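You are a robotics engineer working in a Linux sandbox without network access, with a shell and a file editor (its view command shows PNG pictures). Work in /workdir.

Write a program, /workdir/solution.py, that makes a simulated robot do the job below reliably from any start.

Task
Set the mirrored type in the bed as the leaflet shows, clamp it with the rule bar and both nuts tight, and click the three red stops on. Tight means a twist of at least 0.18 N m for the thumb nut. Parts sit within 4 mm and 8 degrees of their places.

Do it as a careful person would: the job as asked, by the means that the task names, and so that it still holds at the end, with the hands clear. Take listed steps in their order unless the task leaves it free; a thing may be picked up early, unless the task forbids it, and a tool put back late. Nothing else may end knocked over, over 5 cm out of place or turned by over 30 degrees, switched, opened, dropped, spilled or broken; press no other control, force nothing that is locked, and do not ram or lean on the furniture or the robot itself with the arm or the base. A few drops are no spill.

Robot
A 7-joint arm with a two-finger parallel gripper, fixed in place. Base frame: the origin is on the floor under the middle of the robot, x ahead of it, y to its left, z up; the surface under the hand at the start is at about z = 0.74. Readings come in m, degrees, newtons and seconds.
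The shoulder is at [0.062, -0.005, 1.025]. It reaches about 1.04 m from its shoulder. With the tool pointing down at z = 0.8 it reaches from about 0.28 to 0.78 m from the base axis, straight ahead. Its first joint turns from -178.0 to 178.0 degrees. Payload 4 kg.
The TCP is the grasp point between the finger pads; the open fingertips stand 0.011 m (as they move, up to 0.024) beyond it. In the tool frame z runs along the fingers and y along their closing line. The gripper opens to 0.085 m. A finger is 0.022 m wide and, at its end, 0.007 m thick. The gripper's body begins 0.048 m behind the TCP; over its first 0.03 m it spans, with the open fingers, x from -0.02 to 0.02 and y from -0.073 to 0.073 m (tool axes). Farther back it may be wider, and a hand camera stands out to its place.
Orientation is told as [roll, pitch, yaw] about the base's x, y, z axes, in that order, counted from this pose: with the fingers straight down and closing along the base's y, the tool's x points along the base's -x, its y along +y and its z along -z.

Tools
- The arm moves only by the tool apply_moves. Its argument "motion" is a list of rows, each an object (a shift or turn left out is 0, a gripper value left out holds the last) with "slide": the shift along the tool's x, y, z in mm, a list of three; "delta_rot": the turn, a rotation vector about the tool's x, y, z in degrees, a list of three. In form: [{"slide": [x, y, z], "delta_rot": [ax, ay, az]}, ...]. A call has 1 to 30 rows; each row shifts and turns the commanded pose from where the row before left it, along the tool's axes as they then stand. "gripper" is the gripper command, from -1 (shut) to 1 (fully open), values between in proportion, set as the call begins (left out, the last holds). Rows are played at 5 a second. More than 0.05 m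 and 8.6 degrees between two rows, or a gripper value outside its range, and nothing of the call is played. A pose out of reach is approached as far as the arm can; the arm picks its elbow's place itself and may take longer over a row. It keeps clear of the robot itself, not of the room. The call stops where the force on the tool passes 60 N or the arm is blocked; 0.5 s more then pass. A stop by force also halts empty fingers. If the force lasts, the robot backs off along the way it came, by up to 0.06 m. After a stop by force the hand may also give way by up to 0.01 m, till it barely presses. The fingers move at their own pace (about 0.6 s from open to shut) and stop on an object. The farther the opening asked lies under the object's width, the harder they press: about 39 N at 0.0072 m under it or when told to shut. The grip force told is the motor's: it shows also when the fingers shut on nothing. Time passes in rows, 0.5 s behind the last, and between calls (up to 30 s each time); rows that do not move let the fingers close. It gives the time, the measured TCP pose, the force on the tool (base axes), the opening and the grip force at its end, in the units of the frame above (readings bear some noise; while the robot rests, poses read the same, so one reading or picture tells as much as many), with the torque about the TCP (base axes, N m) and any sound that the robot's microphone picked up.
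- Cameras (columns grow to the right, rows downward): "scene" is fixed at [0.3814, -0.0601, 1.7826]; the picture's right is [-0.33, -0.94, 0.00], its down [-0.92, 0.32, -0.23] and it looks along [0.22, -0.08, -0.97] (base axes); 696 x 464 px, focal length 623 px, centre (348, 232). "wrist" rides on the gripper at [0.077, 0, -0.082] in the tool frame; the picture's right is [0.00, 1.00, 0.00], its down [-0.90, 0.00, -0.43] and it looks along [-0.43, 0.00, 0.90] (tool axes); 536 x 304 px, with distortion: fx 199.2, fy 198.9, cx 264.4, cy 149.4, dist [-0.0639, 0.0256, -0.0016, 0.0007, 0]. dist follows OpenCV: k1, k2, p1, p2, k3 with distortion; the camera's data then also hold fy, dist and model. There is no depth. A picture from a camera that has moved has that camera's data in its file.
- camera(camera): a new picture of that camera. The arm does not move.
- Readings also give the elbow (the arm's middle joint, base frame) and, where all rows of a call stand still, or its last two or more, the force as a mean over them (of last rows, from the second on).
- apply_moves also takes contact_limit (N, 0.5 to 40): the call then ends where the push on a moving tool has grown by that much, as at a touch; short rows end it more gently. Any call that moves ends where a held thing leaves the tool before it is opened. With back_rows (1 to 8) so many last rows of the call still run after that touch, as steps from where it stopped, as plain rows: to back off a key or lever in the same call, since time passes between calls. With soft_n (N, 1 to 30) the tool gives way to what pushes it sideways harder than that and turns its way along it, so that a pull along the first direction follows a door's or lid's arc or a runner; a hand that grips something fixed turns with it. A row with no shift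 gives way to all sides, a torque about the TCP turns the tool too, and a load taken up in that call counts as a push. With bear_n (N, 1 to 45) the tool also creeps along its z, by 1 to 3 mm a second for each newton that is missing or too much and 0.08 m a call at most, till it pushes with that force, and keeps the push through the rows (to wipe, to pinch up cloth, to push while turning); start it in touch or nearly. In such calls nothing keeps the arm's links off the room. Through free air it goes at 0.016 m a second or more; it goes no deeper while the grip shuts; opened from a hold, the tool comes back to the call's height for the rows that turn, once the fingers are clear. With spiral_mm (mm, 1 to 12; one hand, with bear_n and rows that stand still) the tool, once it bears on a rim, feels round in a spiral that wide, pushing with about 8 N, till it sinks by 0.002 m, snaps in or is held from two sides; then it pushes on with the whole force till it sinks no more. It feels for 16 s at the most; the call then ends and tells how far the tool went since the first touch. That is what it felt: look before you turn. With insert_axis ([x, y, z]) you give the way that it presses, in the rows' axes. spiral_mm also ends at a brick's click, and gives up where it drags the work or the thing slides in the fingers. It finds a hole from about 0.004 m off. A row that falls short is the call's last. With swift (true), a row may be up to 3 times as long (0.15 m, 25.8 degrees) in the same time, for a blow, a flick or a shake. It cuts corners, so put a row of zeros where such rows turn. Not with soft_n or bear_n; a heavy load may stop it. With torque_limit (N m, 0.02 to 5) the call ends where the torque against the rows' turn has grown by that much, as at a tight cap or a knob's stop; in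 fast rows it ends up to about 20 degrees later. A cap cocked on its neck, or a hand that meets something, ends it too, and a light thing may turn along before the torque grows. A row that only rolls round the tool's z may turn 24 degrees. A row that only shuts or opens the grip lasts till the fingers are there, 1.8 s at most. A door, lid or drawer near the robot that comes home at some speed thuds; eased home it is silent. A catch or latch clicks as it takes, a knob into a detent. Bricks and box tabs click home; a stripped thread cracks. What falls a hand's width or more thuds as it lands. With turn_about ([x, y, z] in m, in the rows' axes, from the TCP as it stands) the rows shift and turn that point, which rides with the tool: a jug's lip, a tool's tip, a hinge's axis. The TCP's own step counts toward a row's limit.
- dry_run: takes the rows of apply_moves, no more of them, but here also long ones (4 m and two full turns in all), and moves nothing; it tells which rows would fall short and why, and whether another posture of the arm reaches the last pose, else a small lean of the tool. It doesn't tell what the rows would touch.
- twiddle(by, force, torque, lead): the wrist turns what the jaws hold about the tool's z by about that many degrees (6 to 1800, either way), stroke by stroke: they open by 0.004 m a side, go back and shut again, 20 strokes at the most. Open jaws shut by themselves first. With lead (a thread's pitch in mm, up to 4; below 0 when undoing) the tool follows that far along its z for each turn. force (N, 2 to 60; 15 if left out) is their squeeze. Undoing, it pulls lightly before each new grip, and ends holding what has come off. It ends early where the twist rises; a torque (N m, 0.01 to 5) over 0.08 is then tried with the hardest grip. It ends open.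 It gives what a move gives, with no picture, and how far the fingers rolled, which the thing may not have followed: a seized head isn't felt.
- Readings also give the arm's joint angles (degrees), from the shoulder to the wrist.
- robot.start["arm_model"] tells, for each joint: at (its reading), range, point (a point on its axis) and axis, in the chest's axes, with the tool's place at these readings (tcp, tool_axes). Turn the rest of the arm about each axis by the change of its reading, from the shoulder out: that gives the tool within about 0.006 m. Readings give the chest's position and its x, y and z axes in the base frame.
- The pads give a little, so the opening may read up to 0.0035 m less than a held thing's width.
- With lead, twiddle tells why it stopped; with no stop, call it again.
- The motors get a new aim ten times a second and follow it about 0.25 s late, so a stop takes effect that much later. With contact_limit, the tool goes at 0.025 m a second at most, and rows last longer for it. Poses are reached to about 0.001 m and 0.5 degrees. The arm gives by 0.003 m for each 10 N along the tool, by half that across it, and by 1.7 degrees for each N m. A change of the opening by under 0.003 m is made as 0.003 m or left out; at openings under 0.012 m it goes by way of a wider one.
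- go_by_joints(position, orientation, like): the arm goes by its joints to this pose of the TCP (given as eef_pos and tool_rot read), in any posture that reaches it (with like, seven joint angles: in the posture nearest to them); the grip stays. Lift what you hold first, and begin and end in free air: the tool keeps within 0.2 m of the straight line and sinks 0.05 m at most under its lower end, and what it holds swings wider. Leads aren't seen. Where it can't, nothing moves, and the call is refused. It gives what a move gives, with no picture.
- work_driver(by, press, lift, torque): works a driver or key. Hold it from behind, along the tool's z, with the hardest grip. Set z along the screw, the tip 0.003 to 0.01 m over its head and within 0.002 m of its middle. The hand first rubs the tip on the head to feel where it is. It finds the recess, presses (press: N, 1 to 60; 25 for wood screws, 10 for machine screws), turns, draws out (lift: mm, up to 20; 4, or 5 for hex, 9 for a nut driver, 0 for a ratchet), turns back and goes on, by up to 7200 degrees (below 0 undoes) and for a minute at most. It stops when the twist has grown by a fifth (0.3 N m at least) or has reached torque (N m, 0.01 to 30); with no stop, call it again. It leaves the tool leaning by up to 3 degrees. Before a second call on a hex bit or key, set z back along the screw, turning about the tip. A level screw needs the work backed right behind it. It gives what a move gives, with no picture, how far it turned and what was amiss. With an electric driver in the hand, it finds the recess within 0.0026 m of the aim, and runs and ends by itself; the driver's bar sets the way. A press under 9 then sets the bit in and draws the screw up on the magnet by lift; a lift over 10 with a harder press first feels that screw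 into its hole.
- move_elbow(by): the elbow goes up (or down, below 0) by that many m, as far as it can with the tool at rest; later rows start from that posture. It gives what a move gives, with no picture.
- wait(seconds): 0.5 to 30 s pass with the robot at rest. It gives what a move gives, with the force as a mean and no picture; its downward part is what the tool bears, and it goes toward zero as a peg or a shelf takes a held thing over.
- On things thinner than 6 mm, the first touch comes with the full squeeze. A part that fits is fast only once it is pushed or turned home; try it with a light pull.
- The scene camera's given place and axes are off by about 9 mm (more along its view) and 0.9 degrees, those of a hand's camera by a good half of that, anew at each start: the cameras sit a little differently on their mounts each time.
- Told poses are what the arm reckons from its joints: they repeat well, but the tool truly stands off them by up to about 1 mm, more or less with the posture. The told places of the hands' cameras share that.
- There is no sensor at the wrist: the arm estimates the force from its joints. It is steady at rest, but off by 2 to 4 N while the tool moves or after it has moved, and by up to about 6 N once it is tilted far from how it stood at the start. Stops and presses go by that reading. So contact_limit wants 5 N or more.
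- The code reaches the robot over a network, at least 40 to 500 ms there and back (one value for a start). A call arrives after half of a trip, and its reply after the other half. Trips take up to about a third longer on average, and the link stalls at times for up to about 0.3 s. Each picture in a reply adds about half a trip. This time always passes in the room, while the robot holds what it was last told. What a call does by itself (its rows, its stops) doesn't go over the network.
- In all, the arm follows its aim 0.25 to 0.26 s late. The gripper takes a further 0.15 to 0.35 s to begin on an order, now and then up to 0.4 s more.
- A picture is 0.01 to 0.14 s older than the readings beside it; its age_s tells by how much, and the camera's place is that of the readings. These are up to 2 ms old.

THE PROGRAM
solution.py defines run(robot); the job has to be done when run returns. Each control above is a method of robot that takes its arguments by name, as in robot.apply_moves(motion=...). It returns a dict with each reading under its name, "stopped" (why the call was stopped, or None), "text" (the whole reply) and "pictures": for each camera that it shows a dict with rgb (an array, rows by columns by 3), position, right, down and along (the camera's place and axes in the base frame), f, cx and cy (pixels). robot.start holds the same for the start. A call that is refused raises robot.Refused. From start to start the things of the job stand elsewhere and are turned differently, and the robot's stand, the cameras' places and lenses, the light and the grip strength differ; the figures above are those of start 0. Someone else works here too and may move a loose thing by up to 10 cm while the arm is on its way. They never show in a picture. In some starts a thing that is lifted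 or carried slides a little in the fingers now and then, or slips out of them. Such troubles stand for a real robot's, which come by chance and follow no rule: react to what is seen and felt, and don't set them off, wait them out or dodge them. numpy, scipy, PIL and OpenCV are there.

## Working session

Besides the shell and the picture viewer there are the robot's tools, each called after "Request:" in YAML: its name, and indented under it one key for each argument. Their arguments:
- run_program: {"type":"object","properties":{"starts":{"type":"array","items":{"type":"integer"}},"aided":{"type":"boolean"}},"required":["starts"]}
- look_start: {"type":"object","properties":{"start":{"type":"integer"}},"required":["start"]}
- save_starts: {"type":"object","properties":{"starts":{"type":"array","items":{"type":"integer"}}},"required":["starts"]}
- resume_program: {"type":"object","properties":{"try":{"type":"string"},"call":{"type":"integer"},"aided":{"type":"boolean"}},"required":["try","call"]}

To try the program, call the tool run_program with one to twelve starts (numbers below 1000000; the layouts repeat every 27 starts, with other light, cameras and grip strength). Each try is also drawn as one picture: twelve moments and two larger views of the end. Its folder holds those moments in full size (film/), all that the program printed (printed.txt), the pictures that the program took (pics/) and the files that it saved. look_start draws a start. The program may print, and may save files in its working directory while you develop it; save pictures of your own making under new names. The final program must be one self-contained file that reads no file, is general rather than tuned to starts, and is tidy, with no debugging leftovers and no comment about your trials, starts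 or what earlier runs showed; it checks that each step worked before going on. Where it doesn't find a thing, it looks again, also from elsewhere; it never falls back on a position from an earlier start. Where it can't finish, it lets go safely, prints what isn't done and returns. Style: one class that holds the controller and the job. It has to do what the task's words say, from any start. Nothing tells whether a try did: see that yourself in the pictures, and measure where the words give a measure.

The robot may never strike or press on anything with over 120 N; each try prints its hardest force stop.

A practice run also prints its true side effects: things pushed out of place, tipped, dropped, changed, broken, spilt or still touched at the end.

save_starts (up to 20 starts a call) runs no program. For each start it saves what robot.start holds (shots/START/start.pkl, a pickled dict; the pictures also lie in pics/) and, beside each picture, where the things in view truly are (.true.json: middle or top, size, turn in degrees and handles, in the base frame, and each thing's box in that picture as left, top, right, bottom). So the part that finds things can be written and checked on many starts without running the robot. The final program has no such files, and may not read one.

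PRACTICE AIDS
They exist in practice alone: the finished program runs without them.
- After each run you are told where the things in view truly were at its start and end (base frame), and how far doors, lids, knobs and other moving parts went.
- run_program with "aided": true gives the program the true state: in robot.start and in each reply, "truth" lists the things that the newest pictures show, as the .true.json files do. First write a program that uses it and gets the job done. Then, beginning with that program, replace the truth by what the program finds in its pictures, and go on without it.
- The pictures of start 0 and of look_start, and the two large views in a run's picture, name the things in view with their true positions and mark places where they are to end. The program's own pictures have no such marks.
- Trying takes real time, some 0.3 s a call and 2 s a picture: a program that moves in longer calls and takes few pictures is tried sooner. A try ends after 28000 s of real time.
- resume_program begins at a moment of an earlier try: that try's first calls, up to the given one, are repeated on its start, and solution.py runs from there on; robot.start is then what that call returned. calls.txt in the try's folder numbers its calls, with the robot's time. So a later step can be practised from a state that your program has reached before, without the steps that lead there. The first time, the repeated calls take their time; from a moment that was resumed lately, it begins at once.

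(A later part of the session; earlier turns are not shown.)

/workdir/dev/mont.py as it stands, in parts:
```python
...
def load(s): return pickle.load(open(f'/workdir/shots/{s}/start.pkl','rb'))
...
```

View /workdir/dev/m12.png

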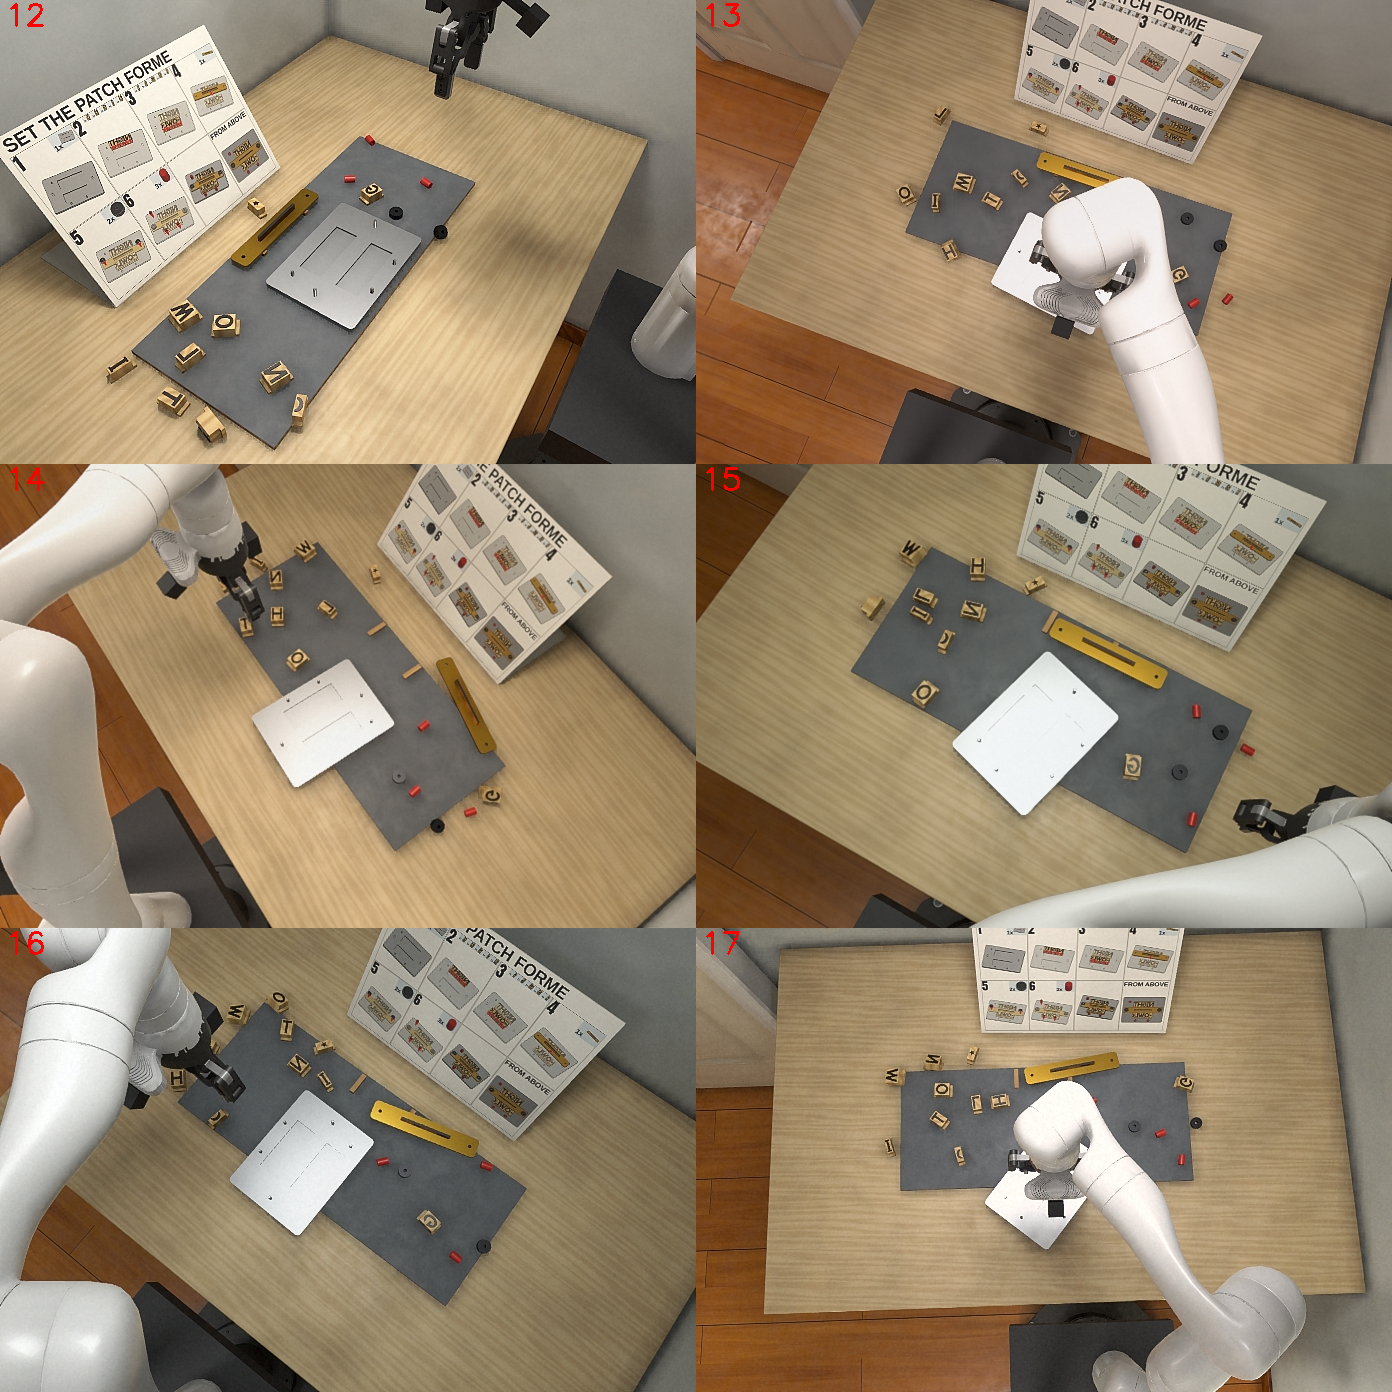

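```bash
cd /workdir; cat > solution.py <<'E'
import numpy as np, os, sys, pickle
from scipy.spatial.transform import Rotation as Rot
R0=np.diag([-1.,1,-1])
def RR(r,p,y): return Rot.from_euler('xyz',[r,p,y],degrees=True).as_matrix()@R0
class C:
    def __init__(s,robot):
        s.r=robot; s.last=robot.start; s.p=np.array(s.last['eef_pos']); s.R=RR(*s.last['tool_rot'])
    def go(s,p,R,**k):
        p=np.array(p,float)
        rv=Rot.from_matrix(s.R.T@R).as_rotvec()
        n=int(max(1,np.ceil(np.linalg.norm(p-s.p)/0.04),np.ceil(np.degrees(np.linalg.norm(rv))/8)))
        rows=[];Rc=s.R
        for i in range(n):
            rows.append({'slide':list(Rc.T@(p-s.p)/n*1000),'delta_rot':list(np.degrees(rv)/n)})
            Rc=Rc@Rot.from_rotvec(rv/n).as_matrix()
        for i in range(0,n,30):
            o=s.r.apply_moves(motion=rows[i:i+30],**k)
        s.last=o; print(np.round(p,4),o['eef_pos'],o['tool_rot'],o['stopped'],o['joint angles'],list(o['pictures']))
        s.p=np.array(o['eef_pos']); s.R=RR(*o['tool_rot'])
        return o
def run(robot):
    print(os.getcwd(),sys.version,os.listdir('.'),os.path.exists('/workdir/dev'),os.cpu_count())
    c=C(robot)
    def shot(p,R):
        o=c.go(p,R)
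        o=robot.camera(camera='wrist')
        return o
    o=shot([0.70,0.12,0.95],RR(0,-30,0))
    print(o['text'],o.keys())
    shot([0.80,0.12,0.92],RR(0,-30,0))
    shot([0.83,-0.0,0.86],RR(0,-30,0))
    shot([0.83,0.10,0.86],RR(0,-30,0))
    shot([0.83,0.22,0.86],RR(0,-30,0))
    shot([0.85,0.0,0.95],RR(0,-30,0))
    shot([0.85,0.10,0.95],RR(0,-30,0))
    shot([0.85,0.22,0.95],RR(0,-30,0))
    shot([0.6,0.125,0.88],RR(0,0,0))
    shot([0.58,0.125,0.82],RR(0,0,0))
    shot([0.60,0.125,0.82],RR(0,25,0))
    shot([0.70,0.125,0.82],RR(0,0,0))
    shot([0.65,0.35,0.82],RR(0,0,0))
    shot([0.55,0.45,0.82],RR(0,0,0))
    shot([0.55,-0.05,0.80],RR(0,0,0))
    shot([0.47,-0.03,0.80],RR(0,0,0))
    o=c.go([0.47,-0.03,0.90],RR(0,0,0))
    print(o['text'])
E
```

```text
(no output)
```

Request:
run_program:
  starts: [12]
  aided: true

```text
start 12: the program ran to its end; ended at 34 s after 33 calls; force stops 0; side effects: none; picture: runs/004_start12/film.png
truly, at the start (base frame, m): type bed middle [0.553, 0.125, 0.764], turned -90.0 degrees; letter n block middle [0.516, 0.365, 0.761], turned -20.0 degrees; letter i block middle [0.716, 0.475, 0.752], turned 167.0 degrees; letter g block middle [0.604, -0.04, 0.761], turned 161.0 degrees; letter h block middle [0.547, 0.47, 0.752], turned 84.0 degrees; letter t block middle [0.617, 0.47, 0.752], turned 94.0 degrees; star block middle [0.767, 0.103, 0.752], turned 75.0 degrees; letter o block middle [0.634, 0.339, 0.761], turned -52.0 degrees; letter w block middle [0.699, 0.359, 0.761], turned -16.0 degrees; letter l block middle [0.641, 0.409, 0.761], turned 170.0 degrees; moon block middle [0.459, 0.386, 0.761], turned -156.0 degrees; brass rule bar middle [0.701, 0.125, 0.766], turned -90.0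 degrees; thumb nut middle [0.542, -0.025, 0.754], turned -68.0 degrees; thumb nut middle [0.452, -0.029, 0.752], turned -82.0 degrees; lay stop middle [0.664, -0.057, 0.756], turned 83.0 degrees; lay stop middle [0.534, -0.13, 0.756], turned 176.0 degrees
truly, at the end (base frame, m): type bed middle [0.553, 0.125, 0.764], turned -90.0 degrees; letter n block middle [0.516, 0.365, 0.761], turned -20.0 degrees; letter i block middle [0.716, 0.475, 0.752], turned 167.0 degrees; letter g block middle [0.604, -0.04, 0.761], turned 161.0 degrees; letter h block middle [0.547, 0.47, 0.752], turned 84.0 degrees; letter t block middle [0.617, 0.47, 0.752], turned 94.0 degrees; star block middle [0.767, 0.103, 0.752], turned 75.0 degrees; letter o block middle [0.634, 0.339, 0.761], turned -52.0 degrees; letter w block middle [0.699, 0.359, 0.761], turned -16.0 degrees; letter l block middle [0.641, 0.409, 0.761], turned 170.0 degrees; moon block middle [0.459, 0.386, 0.761], turned -156.0 degrees; brass rule bar middle [0.701, 0.125, 0.766], turned -90.0 degrees; thumb nut middle [0.542, -0.025, 0.754], turned -68.0 degrees; thumb nut middle [0.452, -0.029, 0.752], turned -82.0 degrees; lay stop middle [0.664, -0.057, 0.756], turned 83.0 degrees; lay stop middle [0.534, -0.13, 0.756], turned 176.0 degrees
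 'solution.py', 'printed.txt', 'pics'] True 2
[0.7  0.12 0.95] [0.7001, 0.1213, 0.9499] [-0.1, -29.6, -0.1] None [154.0, -57.0, 100.8, 88.5, 83.2, 67.1, 115.6] []
taken dict_keys(['stopped', 'text', 'taken', 'truth', 'pictures'])
[0.8  0.12 0.92] [0.7999, 0.1196, 0.9202] [-0.1, -30.3, 0.0] None [161.7, -66.0, 104.6, 67.9, 85.7, 66.2, 128.6] []
[ 0.83 -0.    0.86] [0.8307, 0.0001, 0.8606] [0.6, -30.0, -0.1] None [151.3, -72.9, 104.6, 66.1, 86.8, 59.7, 140.1] []
[0.83 0.1  0.86] [0.8298, 0.0982, 0.8593] [-0.2, -29.9, 0.2] None [161.9, -72.4, 106.9, 63.7, 88.8, 62.1, 131.7] []
[0.83 0.22 0.86] [0.8299, 0.2182, 0.8597] [0.0, -30.2, 0.0] None [175.3, -79.4, 94.8, 54.5, 102.2, 73.1, 127.3] []
[0.85 0.   0.95] [0.8503, 0.0017, 0.9507] [0.0, -30.2, 0.0] None [155.6, -73.6, 87.8, 53.4, 93.3, 75.3, 149.0] []
[0.85 0.1  0.95] [0.85, 0.0988, 0.9493] [-0.4, -29.8, -0.3] None [166.1, -73.2, 89.7, 49.7, 95.6, 77.4, 142.2] []
[0.85 0.22 0.95] [0.8495, 0.1784, 0.95] [0.2, -30.1, 0.1] None [175.1, -73.2, 91.7, 44.1, 96.1, 77.5, 139.7] []
[0.6   0.125 0.88 ] [0.5998, 0.1263, 0.8802] [-0.2, 0.2, 0.0] None [158.2, -73.7, 86.8, 78.5, 74.5, 96.5, 121.9] []
[0.58  0.125 0.82 ] [0.58, 0.1248, 0.8199] [0.1, -0.3, 0.0] None [155.8, -78.7, 88.7, 87.5, 79.0, 91.6, 116.4] []
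[0.6   0.125 0.82 ] [0.6, 0.1245, 0.8198] [0.4, 25.4, 0.2] None [170.8, -82.3, 96.6, 43.6, 64.7, 111.6, 143.0] []
[0.7   0.125 0.82 ] [0.7004, 0.1253, 0.8208] [-0.5, 0.0, 0.1] None [167.3, -78.2, 97.1, 53.9, 76.6, 91.6, 139.5] []
[0.65 0.35 0.82] [0.6808, 0.2147, 0.8206] [-0.1, -0.4, -0.1] None [175.4, -78.9, 95.6, 53.4, 78.1, 91.9, 131.5] []
[0.55 0.45 0.82] [0.6795, 0.2168, 0.8203] [0.0, -0.4, -0.6] None [175.5, -78.9, 95.7, 53.6, 78.1, 91.8, 130.7] []
[ 0.55 -0.05  0.8 ] [0.549, -0.051, 0.7994] [0.2, -0.1, -0.1] None [132.7, -77.8, 91.5, 97.6, 78.1, 86.7, 130.1] []
[ 0.47 -0.03  0.8 ] [0.4706, -0.0299, 0.801] [0.1, -0.2, -0.1] None [129.0, -75.4, 90.1, 113.8, 76.8, 83.9, 117.8] []
[ 0.47 -0.03  0.9 ] [0.4699, -0.0288, 0.8997] [-0.1, 0.3, 0.1] None [128.2, -66.8, 80.9, 107.3, 65.0, 91.5, 122.4] []
time_s: 34.0
eef_pos: [0.4699, -0.0288, 0.8997]
tool_rot: [-0.1, 0.3, 0.1]
ft_force: [0.1, -0.2, -0.7]
wrist_torque: [0.07, -0.04, -0.03]
grip_width: 0.0853
grip_force: 0.1
joint angles: [128.2, -66.8, 80.9, 107.3, 65.0, 91.5, 122.4]
elbow: [0.3061, -0.295, 1.1967]
joints allow a turn about the tool's z of: [360.0, -60.0]
chest position: [0.0, 0.0, 1.0247]
chest axes: [[1.0, 0.0, 0.0], [0.0, 1.0, 0.0], [0.0, 0.0, 1.0]]
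```

```bash
cd /workdir; ls runs/004_start12 runs/004_start12/pics | head -80; head -c 400 runs/004_start12/printed.txt; cat runs/004_start12/calls.txt | head -5
cat > dev/tile.py <<'E'
import sys,cv2,numpy as np
out=sys.argv[1]; cols=int(sys.argv[2]); sc=float(sys.argv[3]); fs=sys.argv[4:]
ims=[]
for f in fs:
    im=cv2.imread(f); im=cv2.resize(im,None,fx=sc,fy=sc,interpolation=cv2.INTER_CUBIC if sc>1 else cv2.INTER_AREA)
    cv2.putText(im,f.split('/')[-1][:-4],(3,14),0,0.5,(0,0,255),1); ims.append(im)
H=max(i.shape[0] for i in ims);W=max(i.shape[1] for i in ims)
rows=-(-len(ims)//cols)
M=np.zeros((H*rows,W*cols,3),np.uint8)
for k,i in enumerate(ims): M[k//cols*H:k//cols*H+i.shape[0],k%cols*W:k%cols*W+i.shape[1]]=i
cv2.imwrite(out,M)
E
python3 dev/tile.py dev/a.png 2 1.7 $(ls runs/004_start12/pics/*wrist.png | sed -n 2,9p); python3 dev/tile.py dev/b.png 2 1.7 $(ls runs/004_start12/pics/*wrist.png | sed -n 10,17p)
```

```text
runs/004_start12:
calls.txt
film
film.png
pics
printed.txt
solution.py

runs/004_start12/pics:
000_scene.json
000_scene.png
000_wrist.json
000_wrist.png
002_wrist.json
002_wrist.png
004_wrist.json
004_wrist.png
007_wrist.json
007_wrist.png
009_wrist.json
009_wrist.png
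012_wrist.json
012_wrist.png
014_wrist.json
014_wrist.png
016_wrist.json
016_wrist.png
019_wrist.json
019_wrist.png
021_wrist.json
021_wrist.png
023_wrist.json
023_wrist.png
026_wrist.json
026_wrist.png
028_wrist.json
028_wrist.png
030_wrist.json
030_wrist.png
032_wrist.json
032_wrist.png
035_wrist.json
035_wrist.png
037_wrist.json
037_wrist.png
/workdir/runs/004_start12 3.13.15 (main, Aug  5 2026, 12:25:43) [GCC 15.3.0] ['.link', 'solution.py', 'printed.txt', 'pics'] True 2
[0.7  0.12 0.95] [0.7001, 0.1213, 0.9499] [-0.1, -29.6, -0.1] None [154.0, -57.0, 100.8, 88.5, 83.2, 67.1, 115.6] []
taken dict_keys(['stopped', 'text', 'taken', 'truth', 'pictures'])
[0.8  0.12 0.92] [0.7999, 0.1196, 0.9202] [-0.1, -30.3, 0.0] None [161.7, -66.0, 1041 2.2 s apply_moves
2 2.4 s camera
3 3.9 s apply_moves
4 4.1 s camera
5 5.6 s apply_moves
```

View /workdir/dev/a.png

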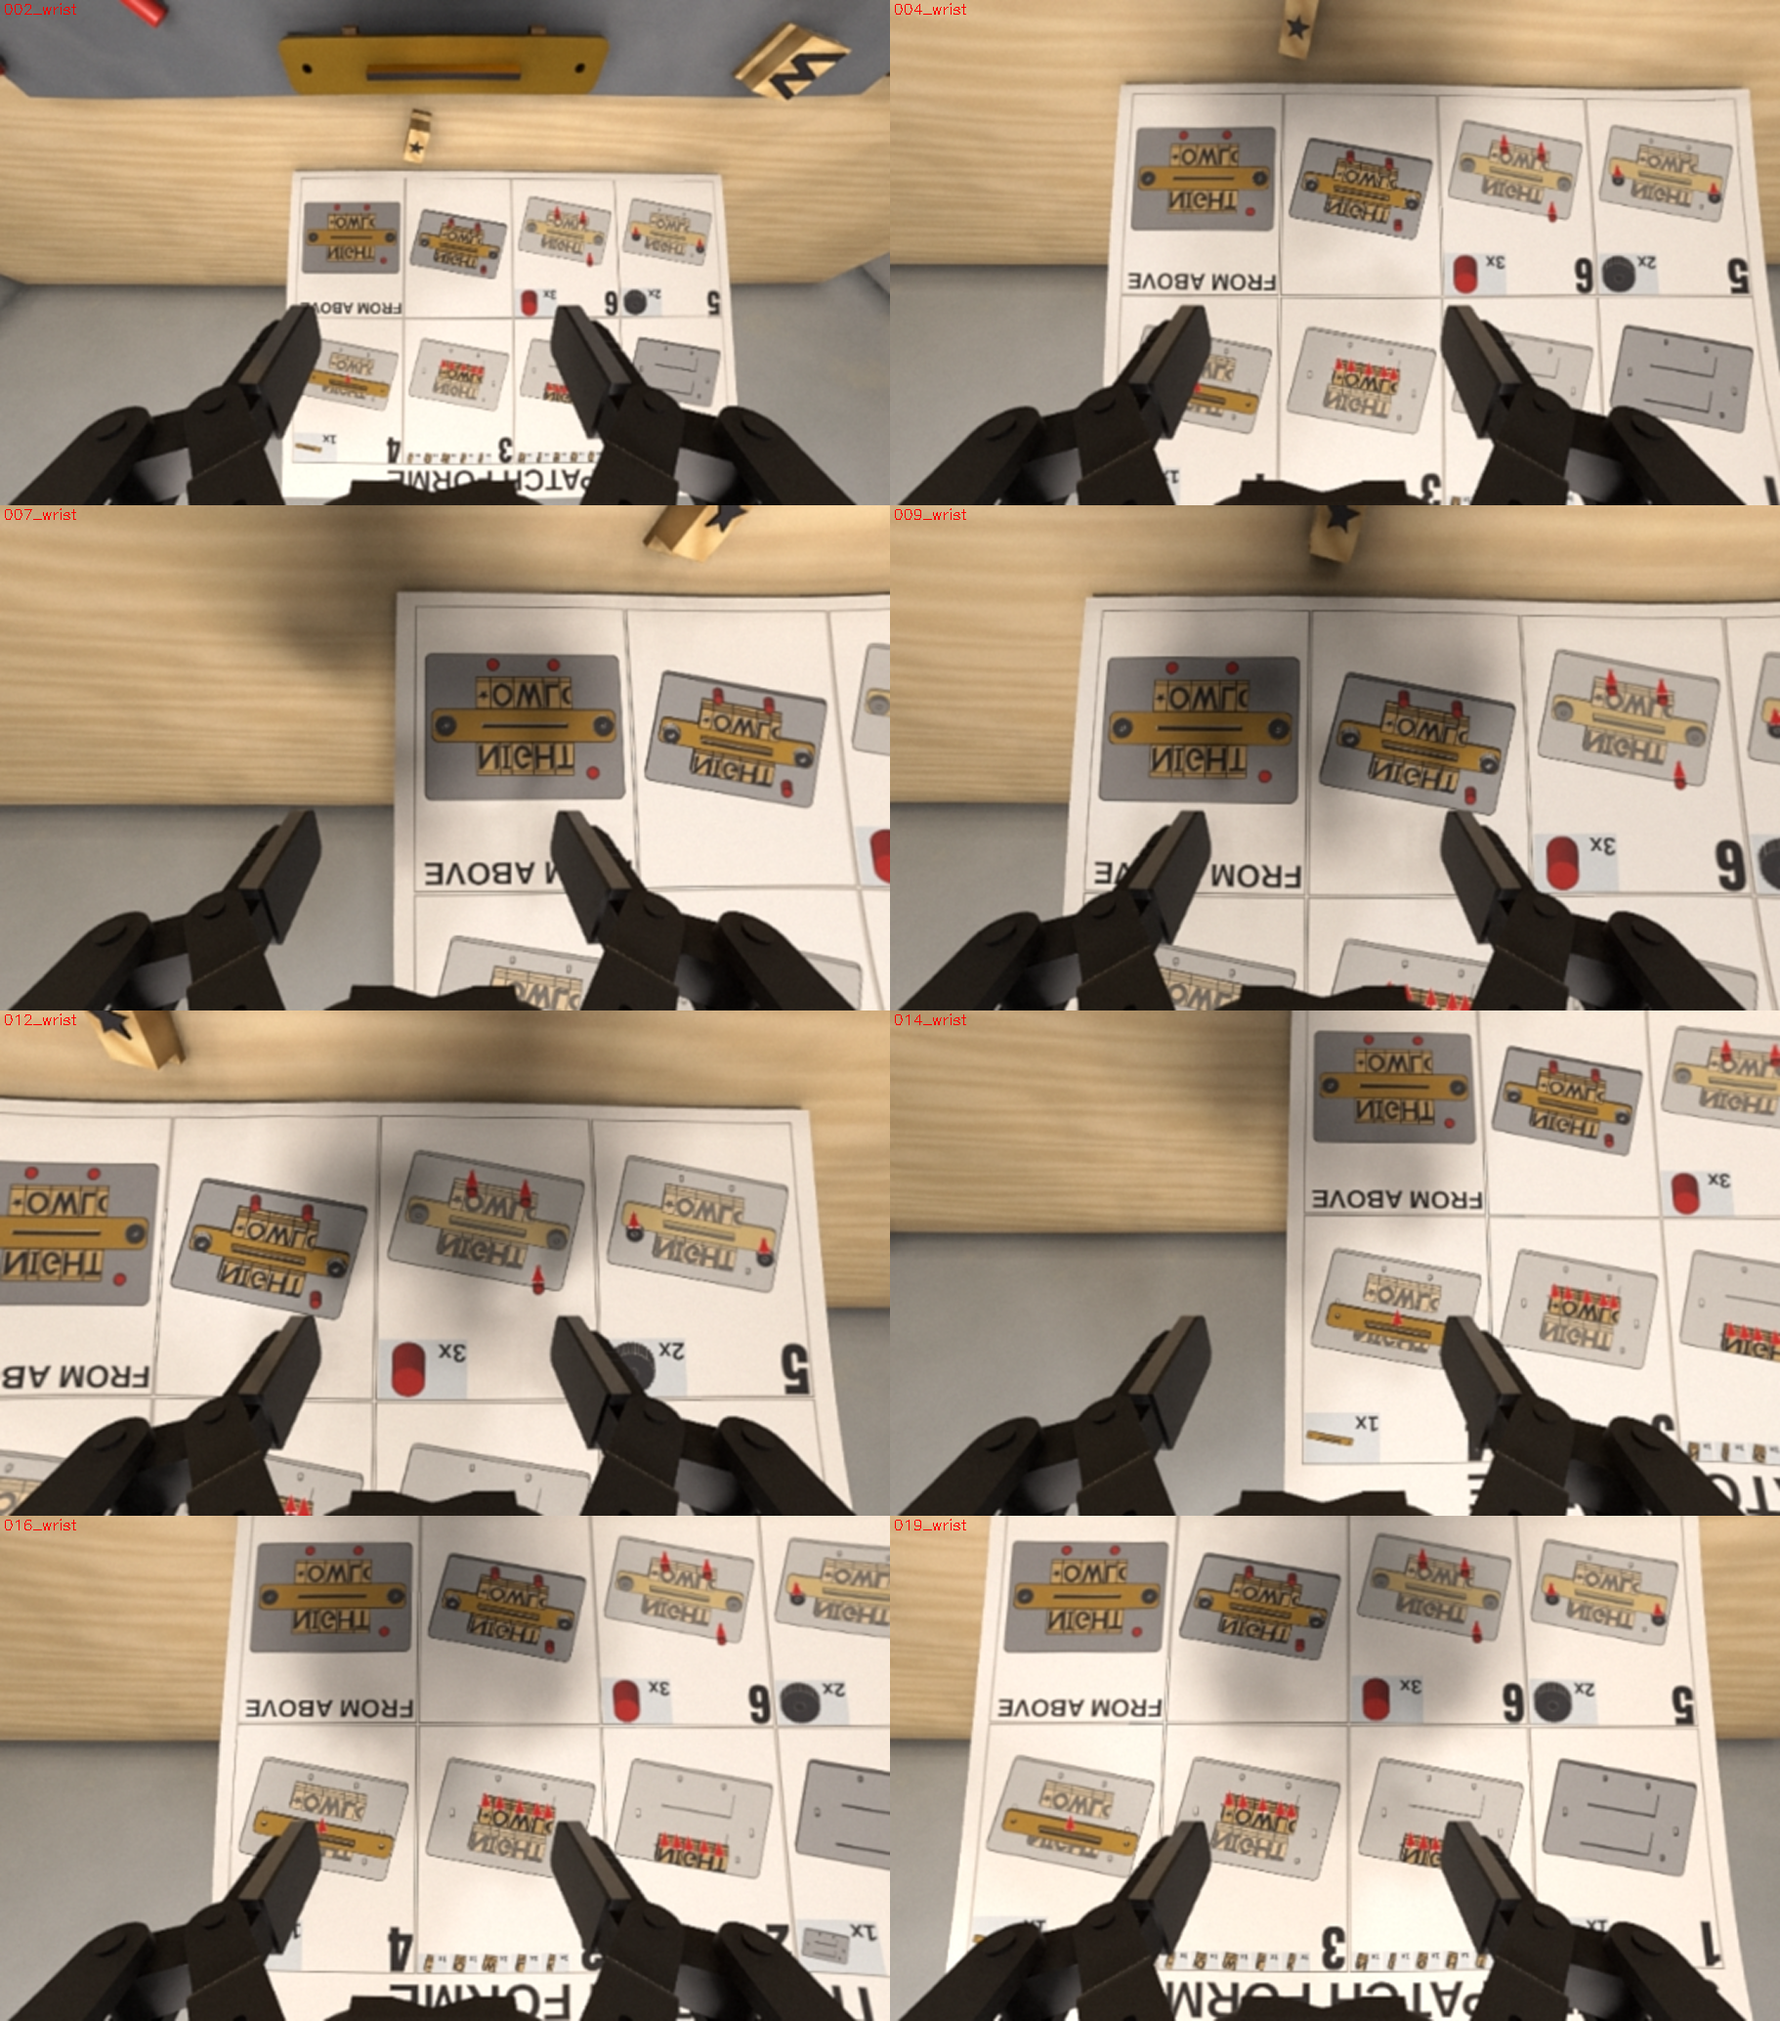

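View /workdir/dev/b.png

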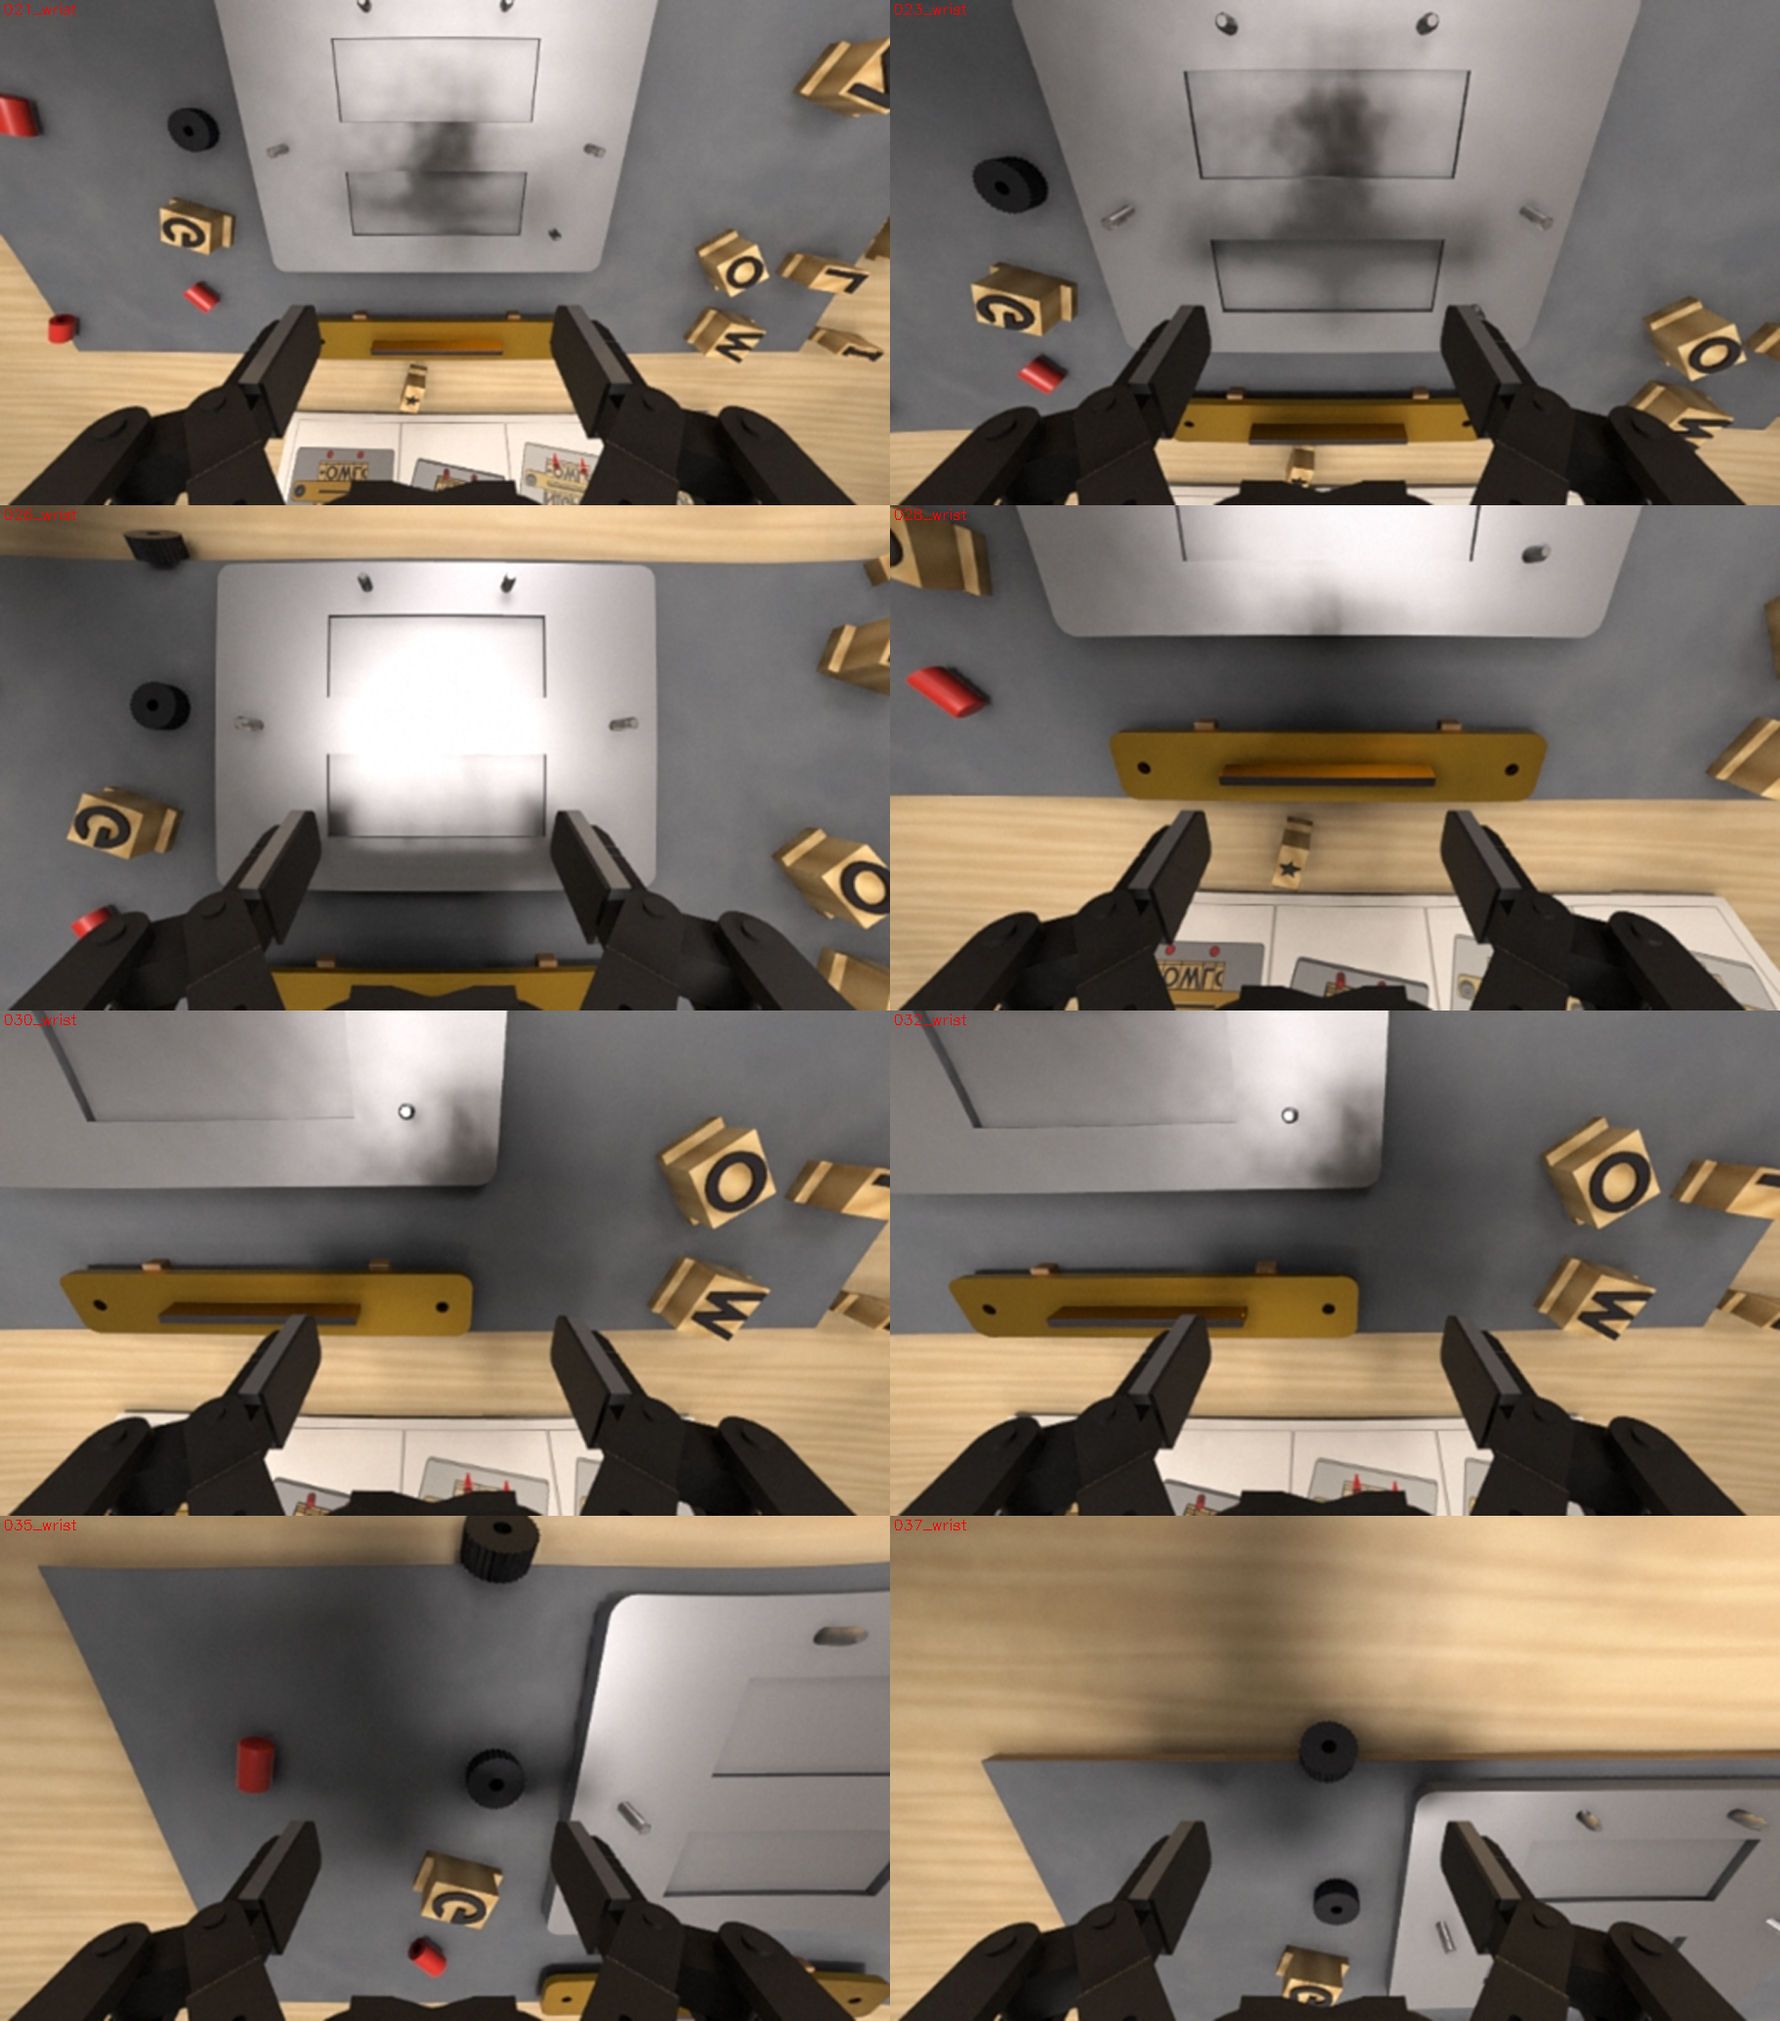

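```bash
cd /workdir
python3 - <<'E'
import pickle,numpy as np
for s in (0,1,2,3,12,27):
    d=pickle.load(open(f'shots/{s}/start.pkl','rb'))
    w=d['pictures']['wrist']; print(s,w['f'],w['fy'],w['cx'],w['cy'],w['dist'], d['pictures']['scene'].get('dist'), d['arm_model']['point'][:2],d['arm_model']['range'])
from scipy.spatial.transform import Rotation as Rot
for s in (2,12):
  m=pickle.load(open(f'shots/{s}/start.pkl','rb'))['arm_model']
  P=np.array(m['point']);A=np.array(m['axis']);tcp=np.array(m['tcp']);T=np.array(m['tool_axes'])
  for i in range(7):
    R=Rot.from_rotvec(-A[i]*np.radians(m['at'][i])).as_matrix()
    P[i+1:]=(P[i+1:]-P[i])@R.T+P[i];A[i+1:]=A[i+1:]@R.T;tcp=R@(tcp-P[i])+P[i];T=T@R.T
  print(P.round(4),A.round(3),tcp.round(4),T.round(3),sep='\n')
E
which gcc cc g++ clang; pip list 2>/dev/null | head -30; fc-list | head
```

```text
0 199.2 198.9 264.4 149.4 [-0.0639  0.0256 -0.0016  0.0007  0.    ] None [[0.06, 0.0, -0.1284], [0.0617, -0.0051, 0.0]] [[-175.0, 175.0], [-126.0, 126.0], [-175.0, 175.0], [2.0, 145.0], [-175.0, 175.0], [-117.0, 117.0], [-175.0, 175.0]]
1 199.2 198.9 264.4 149.4 [-0.0639  0.0256 -0.0016  0.0007  0.    ] None [[0.06, 0.0, -0.1284], [0.0563, -0.0039, 0.0]] [[-175.0, 175.0], [-126.0, 126.0], [-175.0, 175.0], [2.0, 145.0], [-175.0, 175.0], [-117.0, 117.0], [-175.0, 175.0]]
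2 199.2 198.9 264.4 149.4 [-0.0639  0.0256 -0.0016  0.0007  0.    ] None [[0.06, 0.0, -0.1284], [0.0641, -0.0034, 0.0]] [[-175.0, 175.0], [-126.0, 126.0], [-175.0, 175.0], [2.0, 145.0], [-175.0, 175.0], [-117.0, 117.0], [-175.0, 175.0]]
3 199.2 198.9 264.4 149.4 [-0.0639  0.0256 -0.0016  0.0007  0.    ] None [[0.06, 0.0, -0.1284], [0.0647, -0.0027, 0.0]] [[-175.0, 175.0], [-126.0, 126.0], [-175.0, 175.0], [2.0, 145.0], [-175.0, 175.0], [-117.0, 117.0], [-175.0, 175.0]]
12 199.2 198.9 264.4 149.4 [-0.0639  0.0256 -0.0016  0.0007  0.    ] None [[0.06, 0.0, -0.1284], [0.0643, 0.0033, 0.0]] [[-175.0, 175.0], [-126.0, 126.0], [-175.0, 175.0], [2.0, 145.0], [-175.0, 175.0], [-117.0, 117.0], [-175.0, 175.0]]
27 199.2 198.9 264.4 149.4 [-0.0639  0.0256 -0.0016  0.0007  0.    ] None [[0.06, 0.0, -0.1284], [0.0595, -0.0054, 0.0]] [[-175.0, 175.0], [-126.0, 126.0], [-175.0, 175.0], [2.0, 145.0], [-175.0, 175.0], [-117.0, 117.0], [-175.0, 175.0]]
[[ 0.06    0.     -0.1284]
 [ 0.06   -0.0053 -0.    ]
 [ 0.06   -0.0117  0.2104]
 [ 0.06   -0.0054  0.4208]
 [ 0.0601  0.001   0.6292]
 [ 0.06    0.0012  0.7352]
 [ 0.06    0.0014  0.9027]]
[[ 0.  0.  1.]
 [ 0.  1.  0.]
 [-0. -0. -1.]
 [-0.  1.  0.]
 [-0. -0. -1.]
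 [-0.  1.  0.]
 [-0.  0. -1.]]
[0.0601 0.0014 1.0447]
[[-1. -0.  0.]
 [ 0. -1. -0.]
 [ 0. -0.  1.]]
[[ 0.06    0.     -0.1284]
 [ 0.06   -0.0054  0.    ]
 [ 0.06   -0.0117  0.2104]
 [ 0.06   -0.0053  0.4208]
 [ 0.0601  0.001   0.6292]
 [ 0.06    0.0012  0.7352]
 [ 0.06    0.0013  0.9027]]
[[ 0.  0.  1.]
 [-0.  1.  0.]
 [ 0. -0. -1.]
 [-0.  1. -0.]
 [ 0. -0. -1.]
 [-0.  1. -0.]
 [ 0.  0. -1.]]
[0.06   0.0012 1.0447]
[[-1. -0. -0.]
 [ 0. -1. -0.]
 [-0. -0.  1.]]which: no gcc in (/usr/local/sbin:/usr/local/bin:/usr/sbin:/usr/bin:/sbin:/bin)
which: no cc in (/usr/local/sbin:/usr/local/bin:/usr/sbin:/usr/bin:/sbin:/bin)
which: no g++ in (/usr/local/sbin:/usr/local/bin:/usr/sbin:/usr/bin:/sbin:/bin)
which: no clang in (/usr/local/sbin:/usr/local/bin:/usr/sbin:/usr/bin:/sbin:/bin)
bash: fc-list: command not found
```

```bash
cd /workdir; cat > dev/ex.py <<'E'
import numpy as np, os, sys, pickle
from scipy.spatial.transform import Rotation as Rot
R0=np.diag([-1.,1,-1])
def RR(r,p,y): return Rot.from_euler('xyz',[r,p,y],degrees=True).as_matrix()@R0
def eul(R): return Rot.from_matrix(R@R0).as_euler('xyz',degrees=True)
class C:
    def __init__(s,robot):
        s.r=robot; s.take(robot.start); s.shots=[]
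    def take(s,o):
        s.last=o; s.p=np.array(o['eef_pos']); s.R=RR(*o['tool_rot']); return o
    def show(s,tag=''):
        o=s.last; print(tag,o['time_s'],o['eef_pos'],o['tool_rot'],o['stopped'],o['joint angles'],o['ft_force'],o['grip_width'],o['grip_force'])
    def go(s,p,R,step=0.04,**k):
        p=np.array(p,float)
        rv=Rot.from_matrix(s.R.T@R).as_rotvec()
        n=int(max(1,np.ceil(np.linalg.norm(p-s.p)/step),np.ceil(np.degrees(np.linalg.norm(rv))/8)))
        rows=[];Rc=s.R
        for i in range(n):
            rows.append({'slide':list(Rc.T@(p-s.p)/n*1000),'delta_rot':list(np.degrees(rv)/n)})
            Rc=Rc@Rot.from_rotvec(rv/n).as_matrix()
        for i in range(0,n,30):
            o=s.r.apply_moves(motion=rows[i:i+30],**k)
            if o['stopped']: break
        return s.take(o)
    def still(s,n=1,**k): return s.take(s.r.apply_moves(motion=[{}]*n,**k))
    def shot(s,cam='wrist'):
        o=s.r.camera(camera=cam); d=dict(o['pictures'][cam]); d.update(p=s.p,R=s.R,grip=s.last['grip_width'],q=s.last['joint angles'],truth=o.get('truth'),cam=cam); s.shots.append(d); return d
    def save(s): pickle.dump(s.shots,open('shots.pkl','wb'))
E
cat > solution.py <<'E'
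import sys; sys.path.insert(0,'/workdir/dev')
from ex import *
def run(robot):
    c=C(robot); print([m for m in dir(robot) if m[0]!='_'])
    o=c.take(robot.go_by_joints(position=[0.5,0.1,0.98],orientation=[0,0,-90],like=[12,25,0,85,0,70,80])); print(o['text'])
    c.still(); c.show('still')
    c.still(); c.show('still')
    for tgt,y in (([0.55,0.4,0.9],-90),([0.55,-0.3,0.9],-90),([0.55,0.1,0.85],-170),([0.55,0.1,0.85],100),([0.55,0.1,0.85],30),([0.55,0.1,0.85],0),([0.55,0.1,0.85],-30),([0.55,0.1,0.85],100),([0.75,0.1,0.85],180),([0.4,0.1,0.85],180)):
        c.go(tgt,RR(0,0,y)); c.show(f'go {tgt} {y}')
        c.still(); c.show('   still')
        c.take(robot.wait(seconds=1)); c.show('   wait')
    for i in range(3):
        c.go([0.4,0.1,0.85],RR(0,0,180)); c.show('again')
    for d in (0.2,0.2,0.5,0.5,-0.5,-0.2):
        c.take(robot.apply_moves(motion=[{'slide':[d,0,0]}])); c.show(f'slide {d}')
    for g in (0.5,0,-0.2,-0.25,-0.5,-0.8,-1,1):
        c.still(gripper=g); c.show(f'grip {g}')
    o=robot.dry_run(motion=[{'slide':[500,0,0]}]); print(o)
E
```

```text
(no output)
```

Request:
run_program:
  starts: [12]

```text
start 12: the program ran to its end; ended at 81 s after 51 calls; force stops 0; side effects: none; picture: runs/005_start12/film.png
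truly, at the start (base frame, m): type bed middle [0.553, 0.125, 0.764], turned -90.0 degrees; letter n block middle [0.516, 0.365, 0.761], turned -20.0 degrees; letter i block middle [0.716, 0.475, 0.752], turned 167.0 degrees; letter g block middle [0.604, -0.04, 0.761], turned 161.0 degrees; letter h block middle [0.547, 0.47, 0.752], turned 84.0 degrees; letter t block middle [0.617, 0.47, 0.752], turned 94.0 degrees; star block middle [0.767, 0.103, 0.752], turned 75.0 degrees; letter o block middle [0.634, 0.339, 0.761], turned -52.0 degrees; letter w block middle [0.699, 0.359, 0.761], turned -16.0 degrees; letter l block middle [0.641, 0.409, 0.761], turned 170.0 degrees; moon block middle [0.459, 0.386, 0.761], turned -156.0 degrees; brass rule bar middle [0.701, 0.125, 0.766], turned -90.0 degrees; thumb nut middle [0.542, -0.025, 0.754], turned -68.0 degrees; thumb nut middle [0.452, -0.029, 0.752], turned -82.0 degrees; lay stop middle [0.664, -0.057, 0.756], turned 83.0 degrees; lay stop middle [0.534, -0.13, 0.756], turned 176.0 degrees
truly, at the end (base frame, m): type bed middle [0.553, 0.125, 0.764], turned -90.0 degrees; letter n block middle [0.516, 0.365, 0.761], turned -20.0 degrees; letter i block middle [0.716, 0.475, 0.752], turned 167.0 degrees; letter g block middle [0.604, -0.04, 0.761], turned 161.0 degrees; letter h block middle [0.547, 0.47, 0.752], turned 84.0 degrees; letter t block middle [0.617, 0.47, 0.752], turned 94.0 degrees; star block middle [0.767, 0.103, 0.752], turned 75.0 degrees; letter o block middle [0.634, 0.339, 0.761], turned -52.0 degrees; letter w block middle [0.699, 0.359, 0.761], turned -16.0 degrees; letter l block middle [0.641, 0.409, 0.761], turned 170.0 degrees; moon block middle [0.459, 0.386, 0.761],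 turned -156.0 degrees; brass rule bar middle [0.701, 0.125, 0.766], turned -90.0 degrees; thumb nut middle [0.542, -0.025, 0.754], turned -68.0 degrees; thumb nut middle [0.452, -0.029, 0.752], turned -82.0 degrees; lay stop middle [0.664, -0.057, 0.756], turned 83.0 degrees; lay stop middle [0.696, -0.185, 0.756], turned -50.0 degrees
1 [0.4001, 0.1002, 0.8507] [0.2, 0.1, 180.0] None [39.8, 24.9, 30.9, 120.8, -19.7, 39.0, 4.3] [2.0, 0.2, -1.4] 0.0853 0.0
again 64.9 [0.4001, 0.1, 0.8496] [-0.2, -0.1, 179.5] None [39.1, 25.1, 30.6, 120.8, -20.4, 39.2, 4.6] [1.4, 0.4, 1.0] 0.0853 0.2
slide 0.2 65.8 [0.4, 0.1002, 0.8498] [-0.2, -0.1, 179.5] None [39.1, 25.0, 30.6, 120.8, -20.4, 39.2, 4.6] [1.5, 0.4, 0.9] 0.0853 0.1
slide 0.2 66.7 [0.4, 0.1002, 0.8498] [-0.2, -0.1, 179.5] None [39.1, 25.0, 30.6, 120.8, -20.4, 39.2, 4.6] [1.4, 0.4, 0.9] 0.0853 0.1
slide 0.5 67.5 [0.4012, 0.0999, 0.8496] [-0.2, -0.1, 179.5] None [38.9, 25.2, 30.6, 120.5, -20.4, 39.3, 4.7] [0.7, 0.3, 1.1] 0.0853 0.1
slide 0.5 68.4 [0.4012, 0.1, 0.8496] [-0.2, -0.1, 179.5] None [39.0, 25.2, 30.6, 120.6, -20.4, 39.3, 4.7] [0.7, 0.3, 1.1] 0.0853 0.1
slide -0.5 69.3 [0.4012, 0.1, 0.8497] [-0.2, -0.1, 179.5] None [39.0, 25.2, 30.6, 120.6, -20.4, 39.3, 4.7] [0.6, 0.3, 1.1] 0.0853 0.1
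slide -0.2 70.2 [0.4012, 0.1, 0.8496] [-0.2, -0.1, 179.5] None [39.0, 25.2, 30.6, 120.6, -20.4, 39.3, 4.7] [0.7, 0.3, 1.0] 0.0853 0.0
grip 0.5 71.5 [0.4008, 0.1007, 0.8499] [-0.2, -0.1, 179.5] None [39.1, 25.1, 30.6, 120.6, -20.4, 39.3, 4.6] [-0.2, -0.8, 0.0] 0.0641 0.0
grip 0 72.9 [0.4008, 0.1007, 0.8499] [-0.2, -0.1, 179.5] None [39.1, 25.1, 30.6, 120.6, -20.4, 39.3, 4.6] [-0.2, -0.9, -0.1] 0.0421 0.0
grip -0.2 74.0 [0.401, 0.1004, 0.8499] [-0.2, -0.1, 179.8] None [39.0, 25.1, 30.5, 120.6, -20.3, 39.3, 4.9] [0.3, 0.3, 0.9] 0.0338 0.1
grip -0.25 75.4 [0.401, 0.1003, 0.8499] [-0.2, -0.1, 179.8] None [39.0, 25.1, 30.5, 120.6, -20.3, 39.3, 4.9] [0.4, 0.3, 1.0] 0.0313 0.1
grip -0.5 76.4 [0.4009, 0.1003, 0.8499] [-0.2, -0.1, 179.8] None [39.0, 25.1, 30.5, 120.6, -20.3, 39.3, 4.9] [0.4, 0.4, 1.0] 0.0212 0.1
grip -0.8 77.7 [0.401, 0.1003, 0.8499] [-0.2, -0.1, 179.8] None [39.0, 25.1, 30.5, 120.6, -20.3, 39.3, 4.9] [0.4, 0.3, 1.0] 0.0083 0.2
grip -1 78.8 [0.401, 0.1003, 0.8499] [-0.2, -0.1, 179.8] None [39.0, 25.1, 30.5, 120.6, -20.3, 39.3, 4.9] [0.4, 0.3, 0.9] 0.0 19.2
grip 1 80.5 [0.401, 0.1004, 0.8499] [-0.2, -0.1, 179.8] None [39.0, 25.1, 30.5, 120.6, -20.3, 39.3, 4.9] [0.3, 0.3, 1.0] 0.0853 0.1
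{'stopped': None, 'text': 'would fall short: row 1 (row 1: joint 4 at its end (1 is at the shoulder); short by 0.122 m and 0.0 degrees; no clear posture reaches the last pose from here)', 'would fall short': 'row 1 (row 1: joint 4 at its end (1 is at the shoulder); short by 0.122 m and 0.0 degrees; no clear posture reaches the last pose from here)', 'pictures': {}}
```

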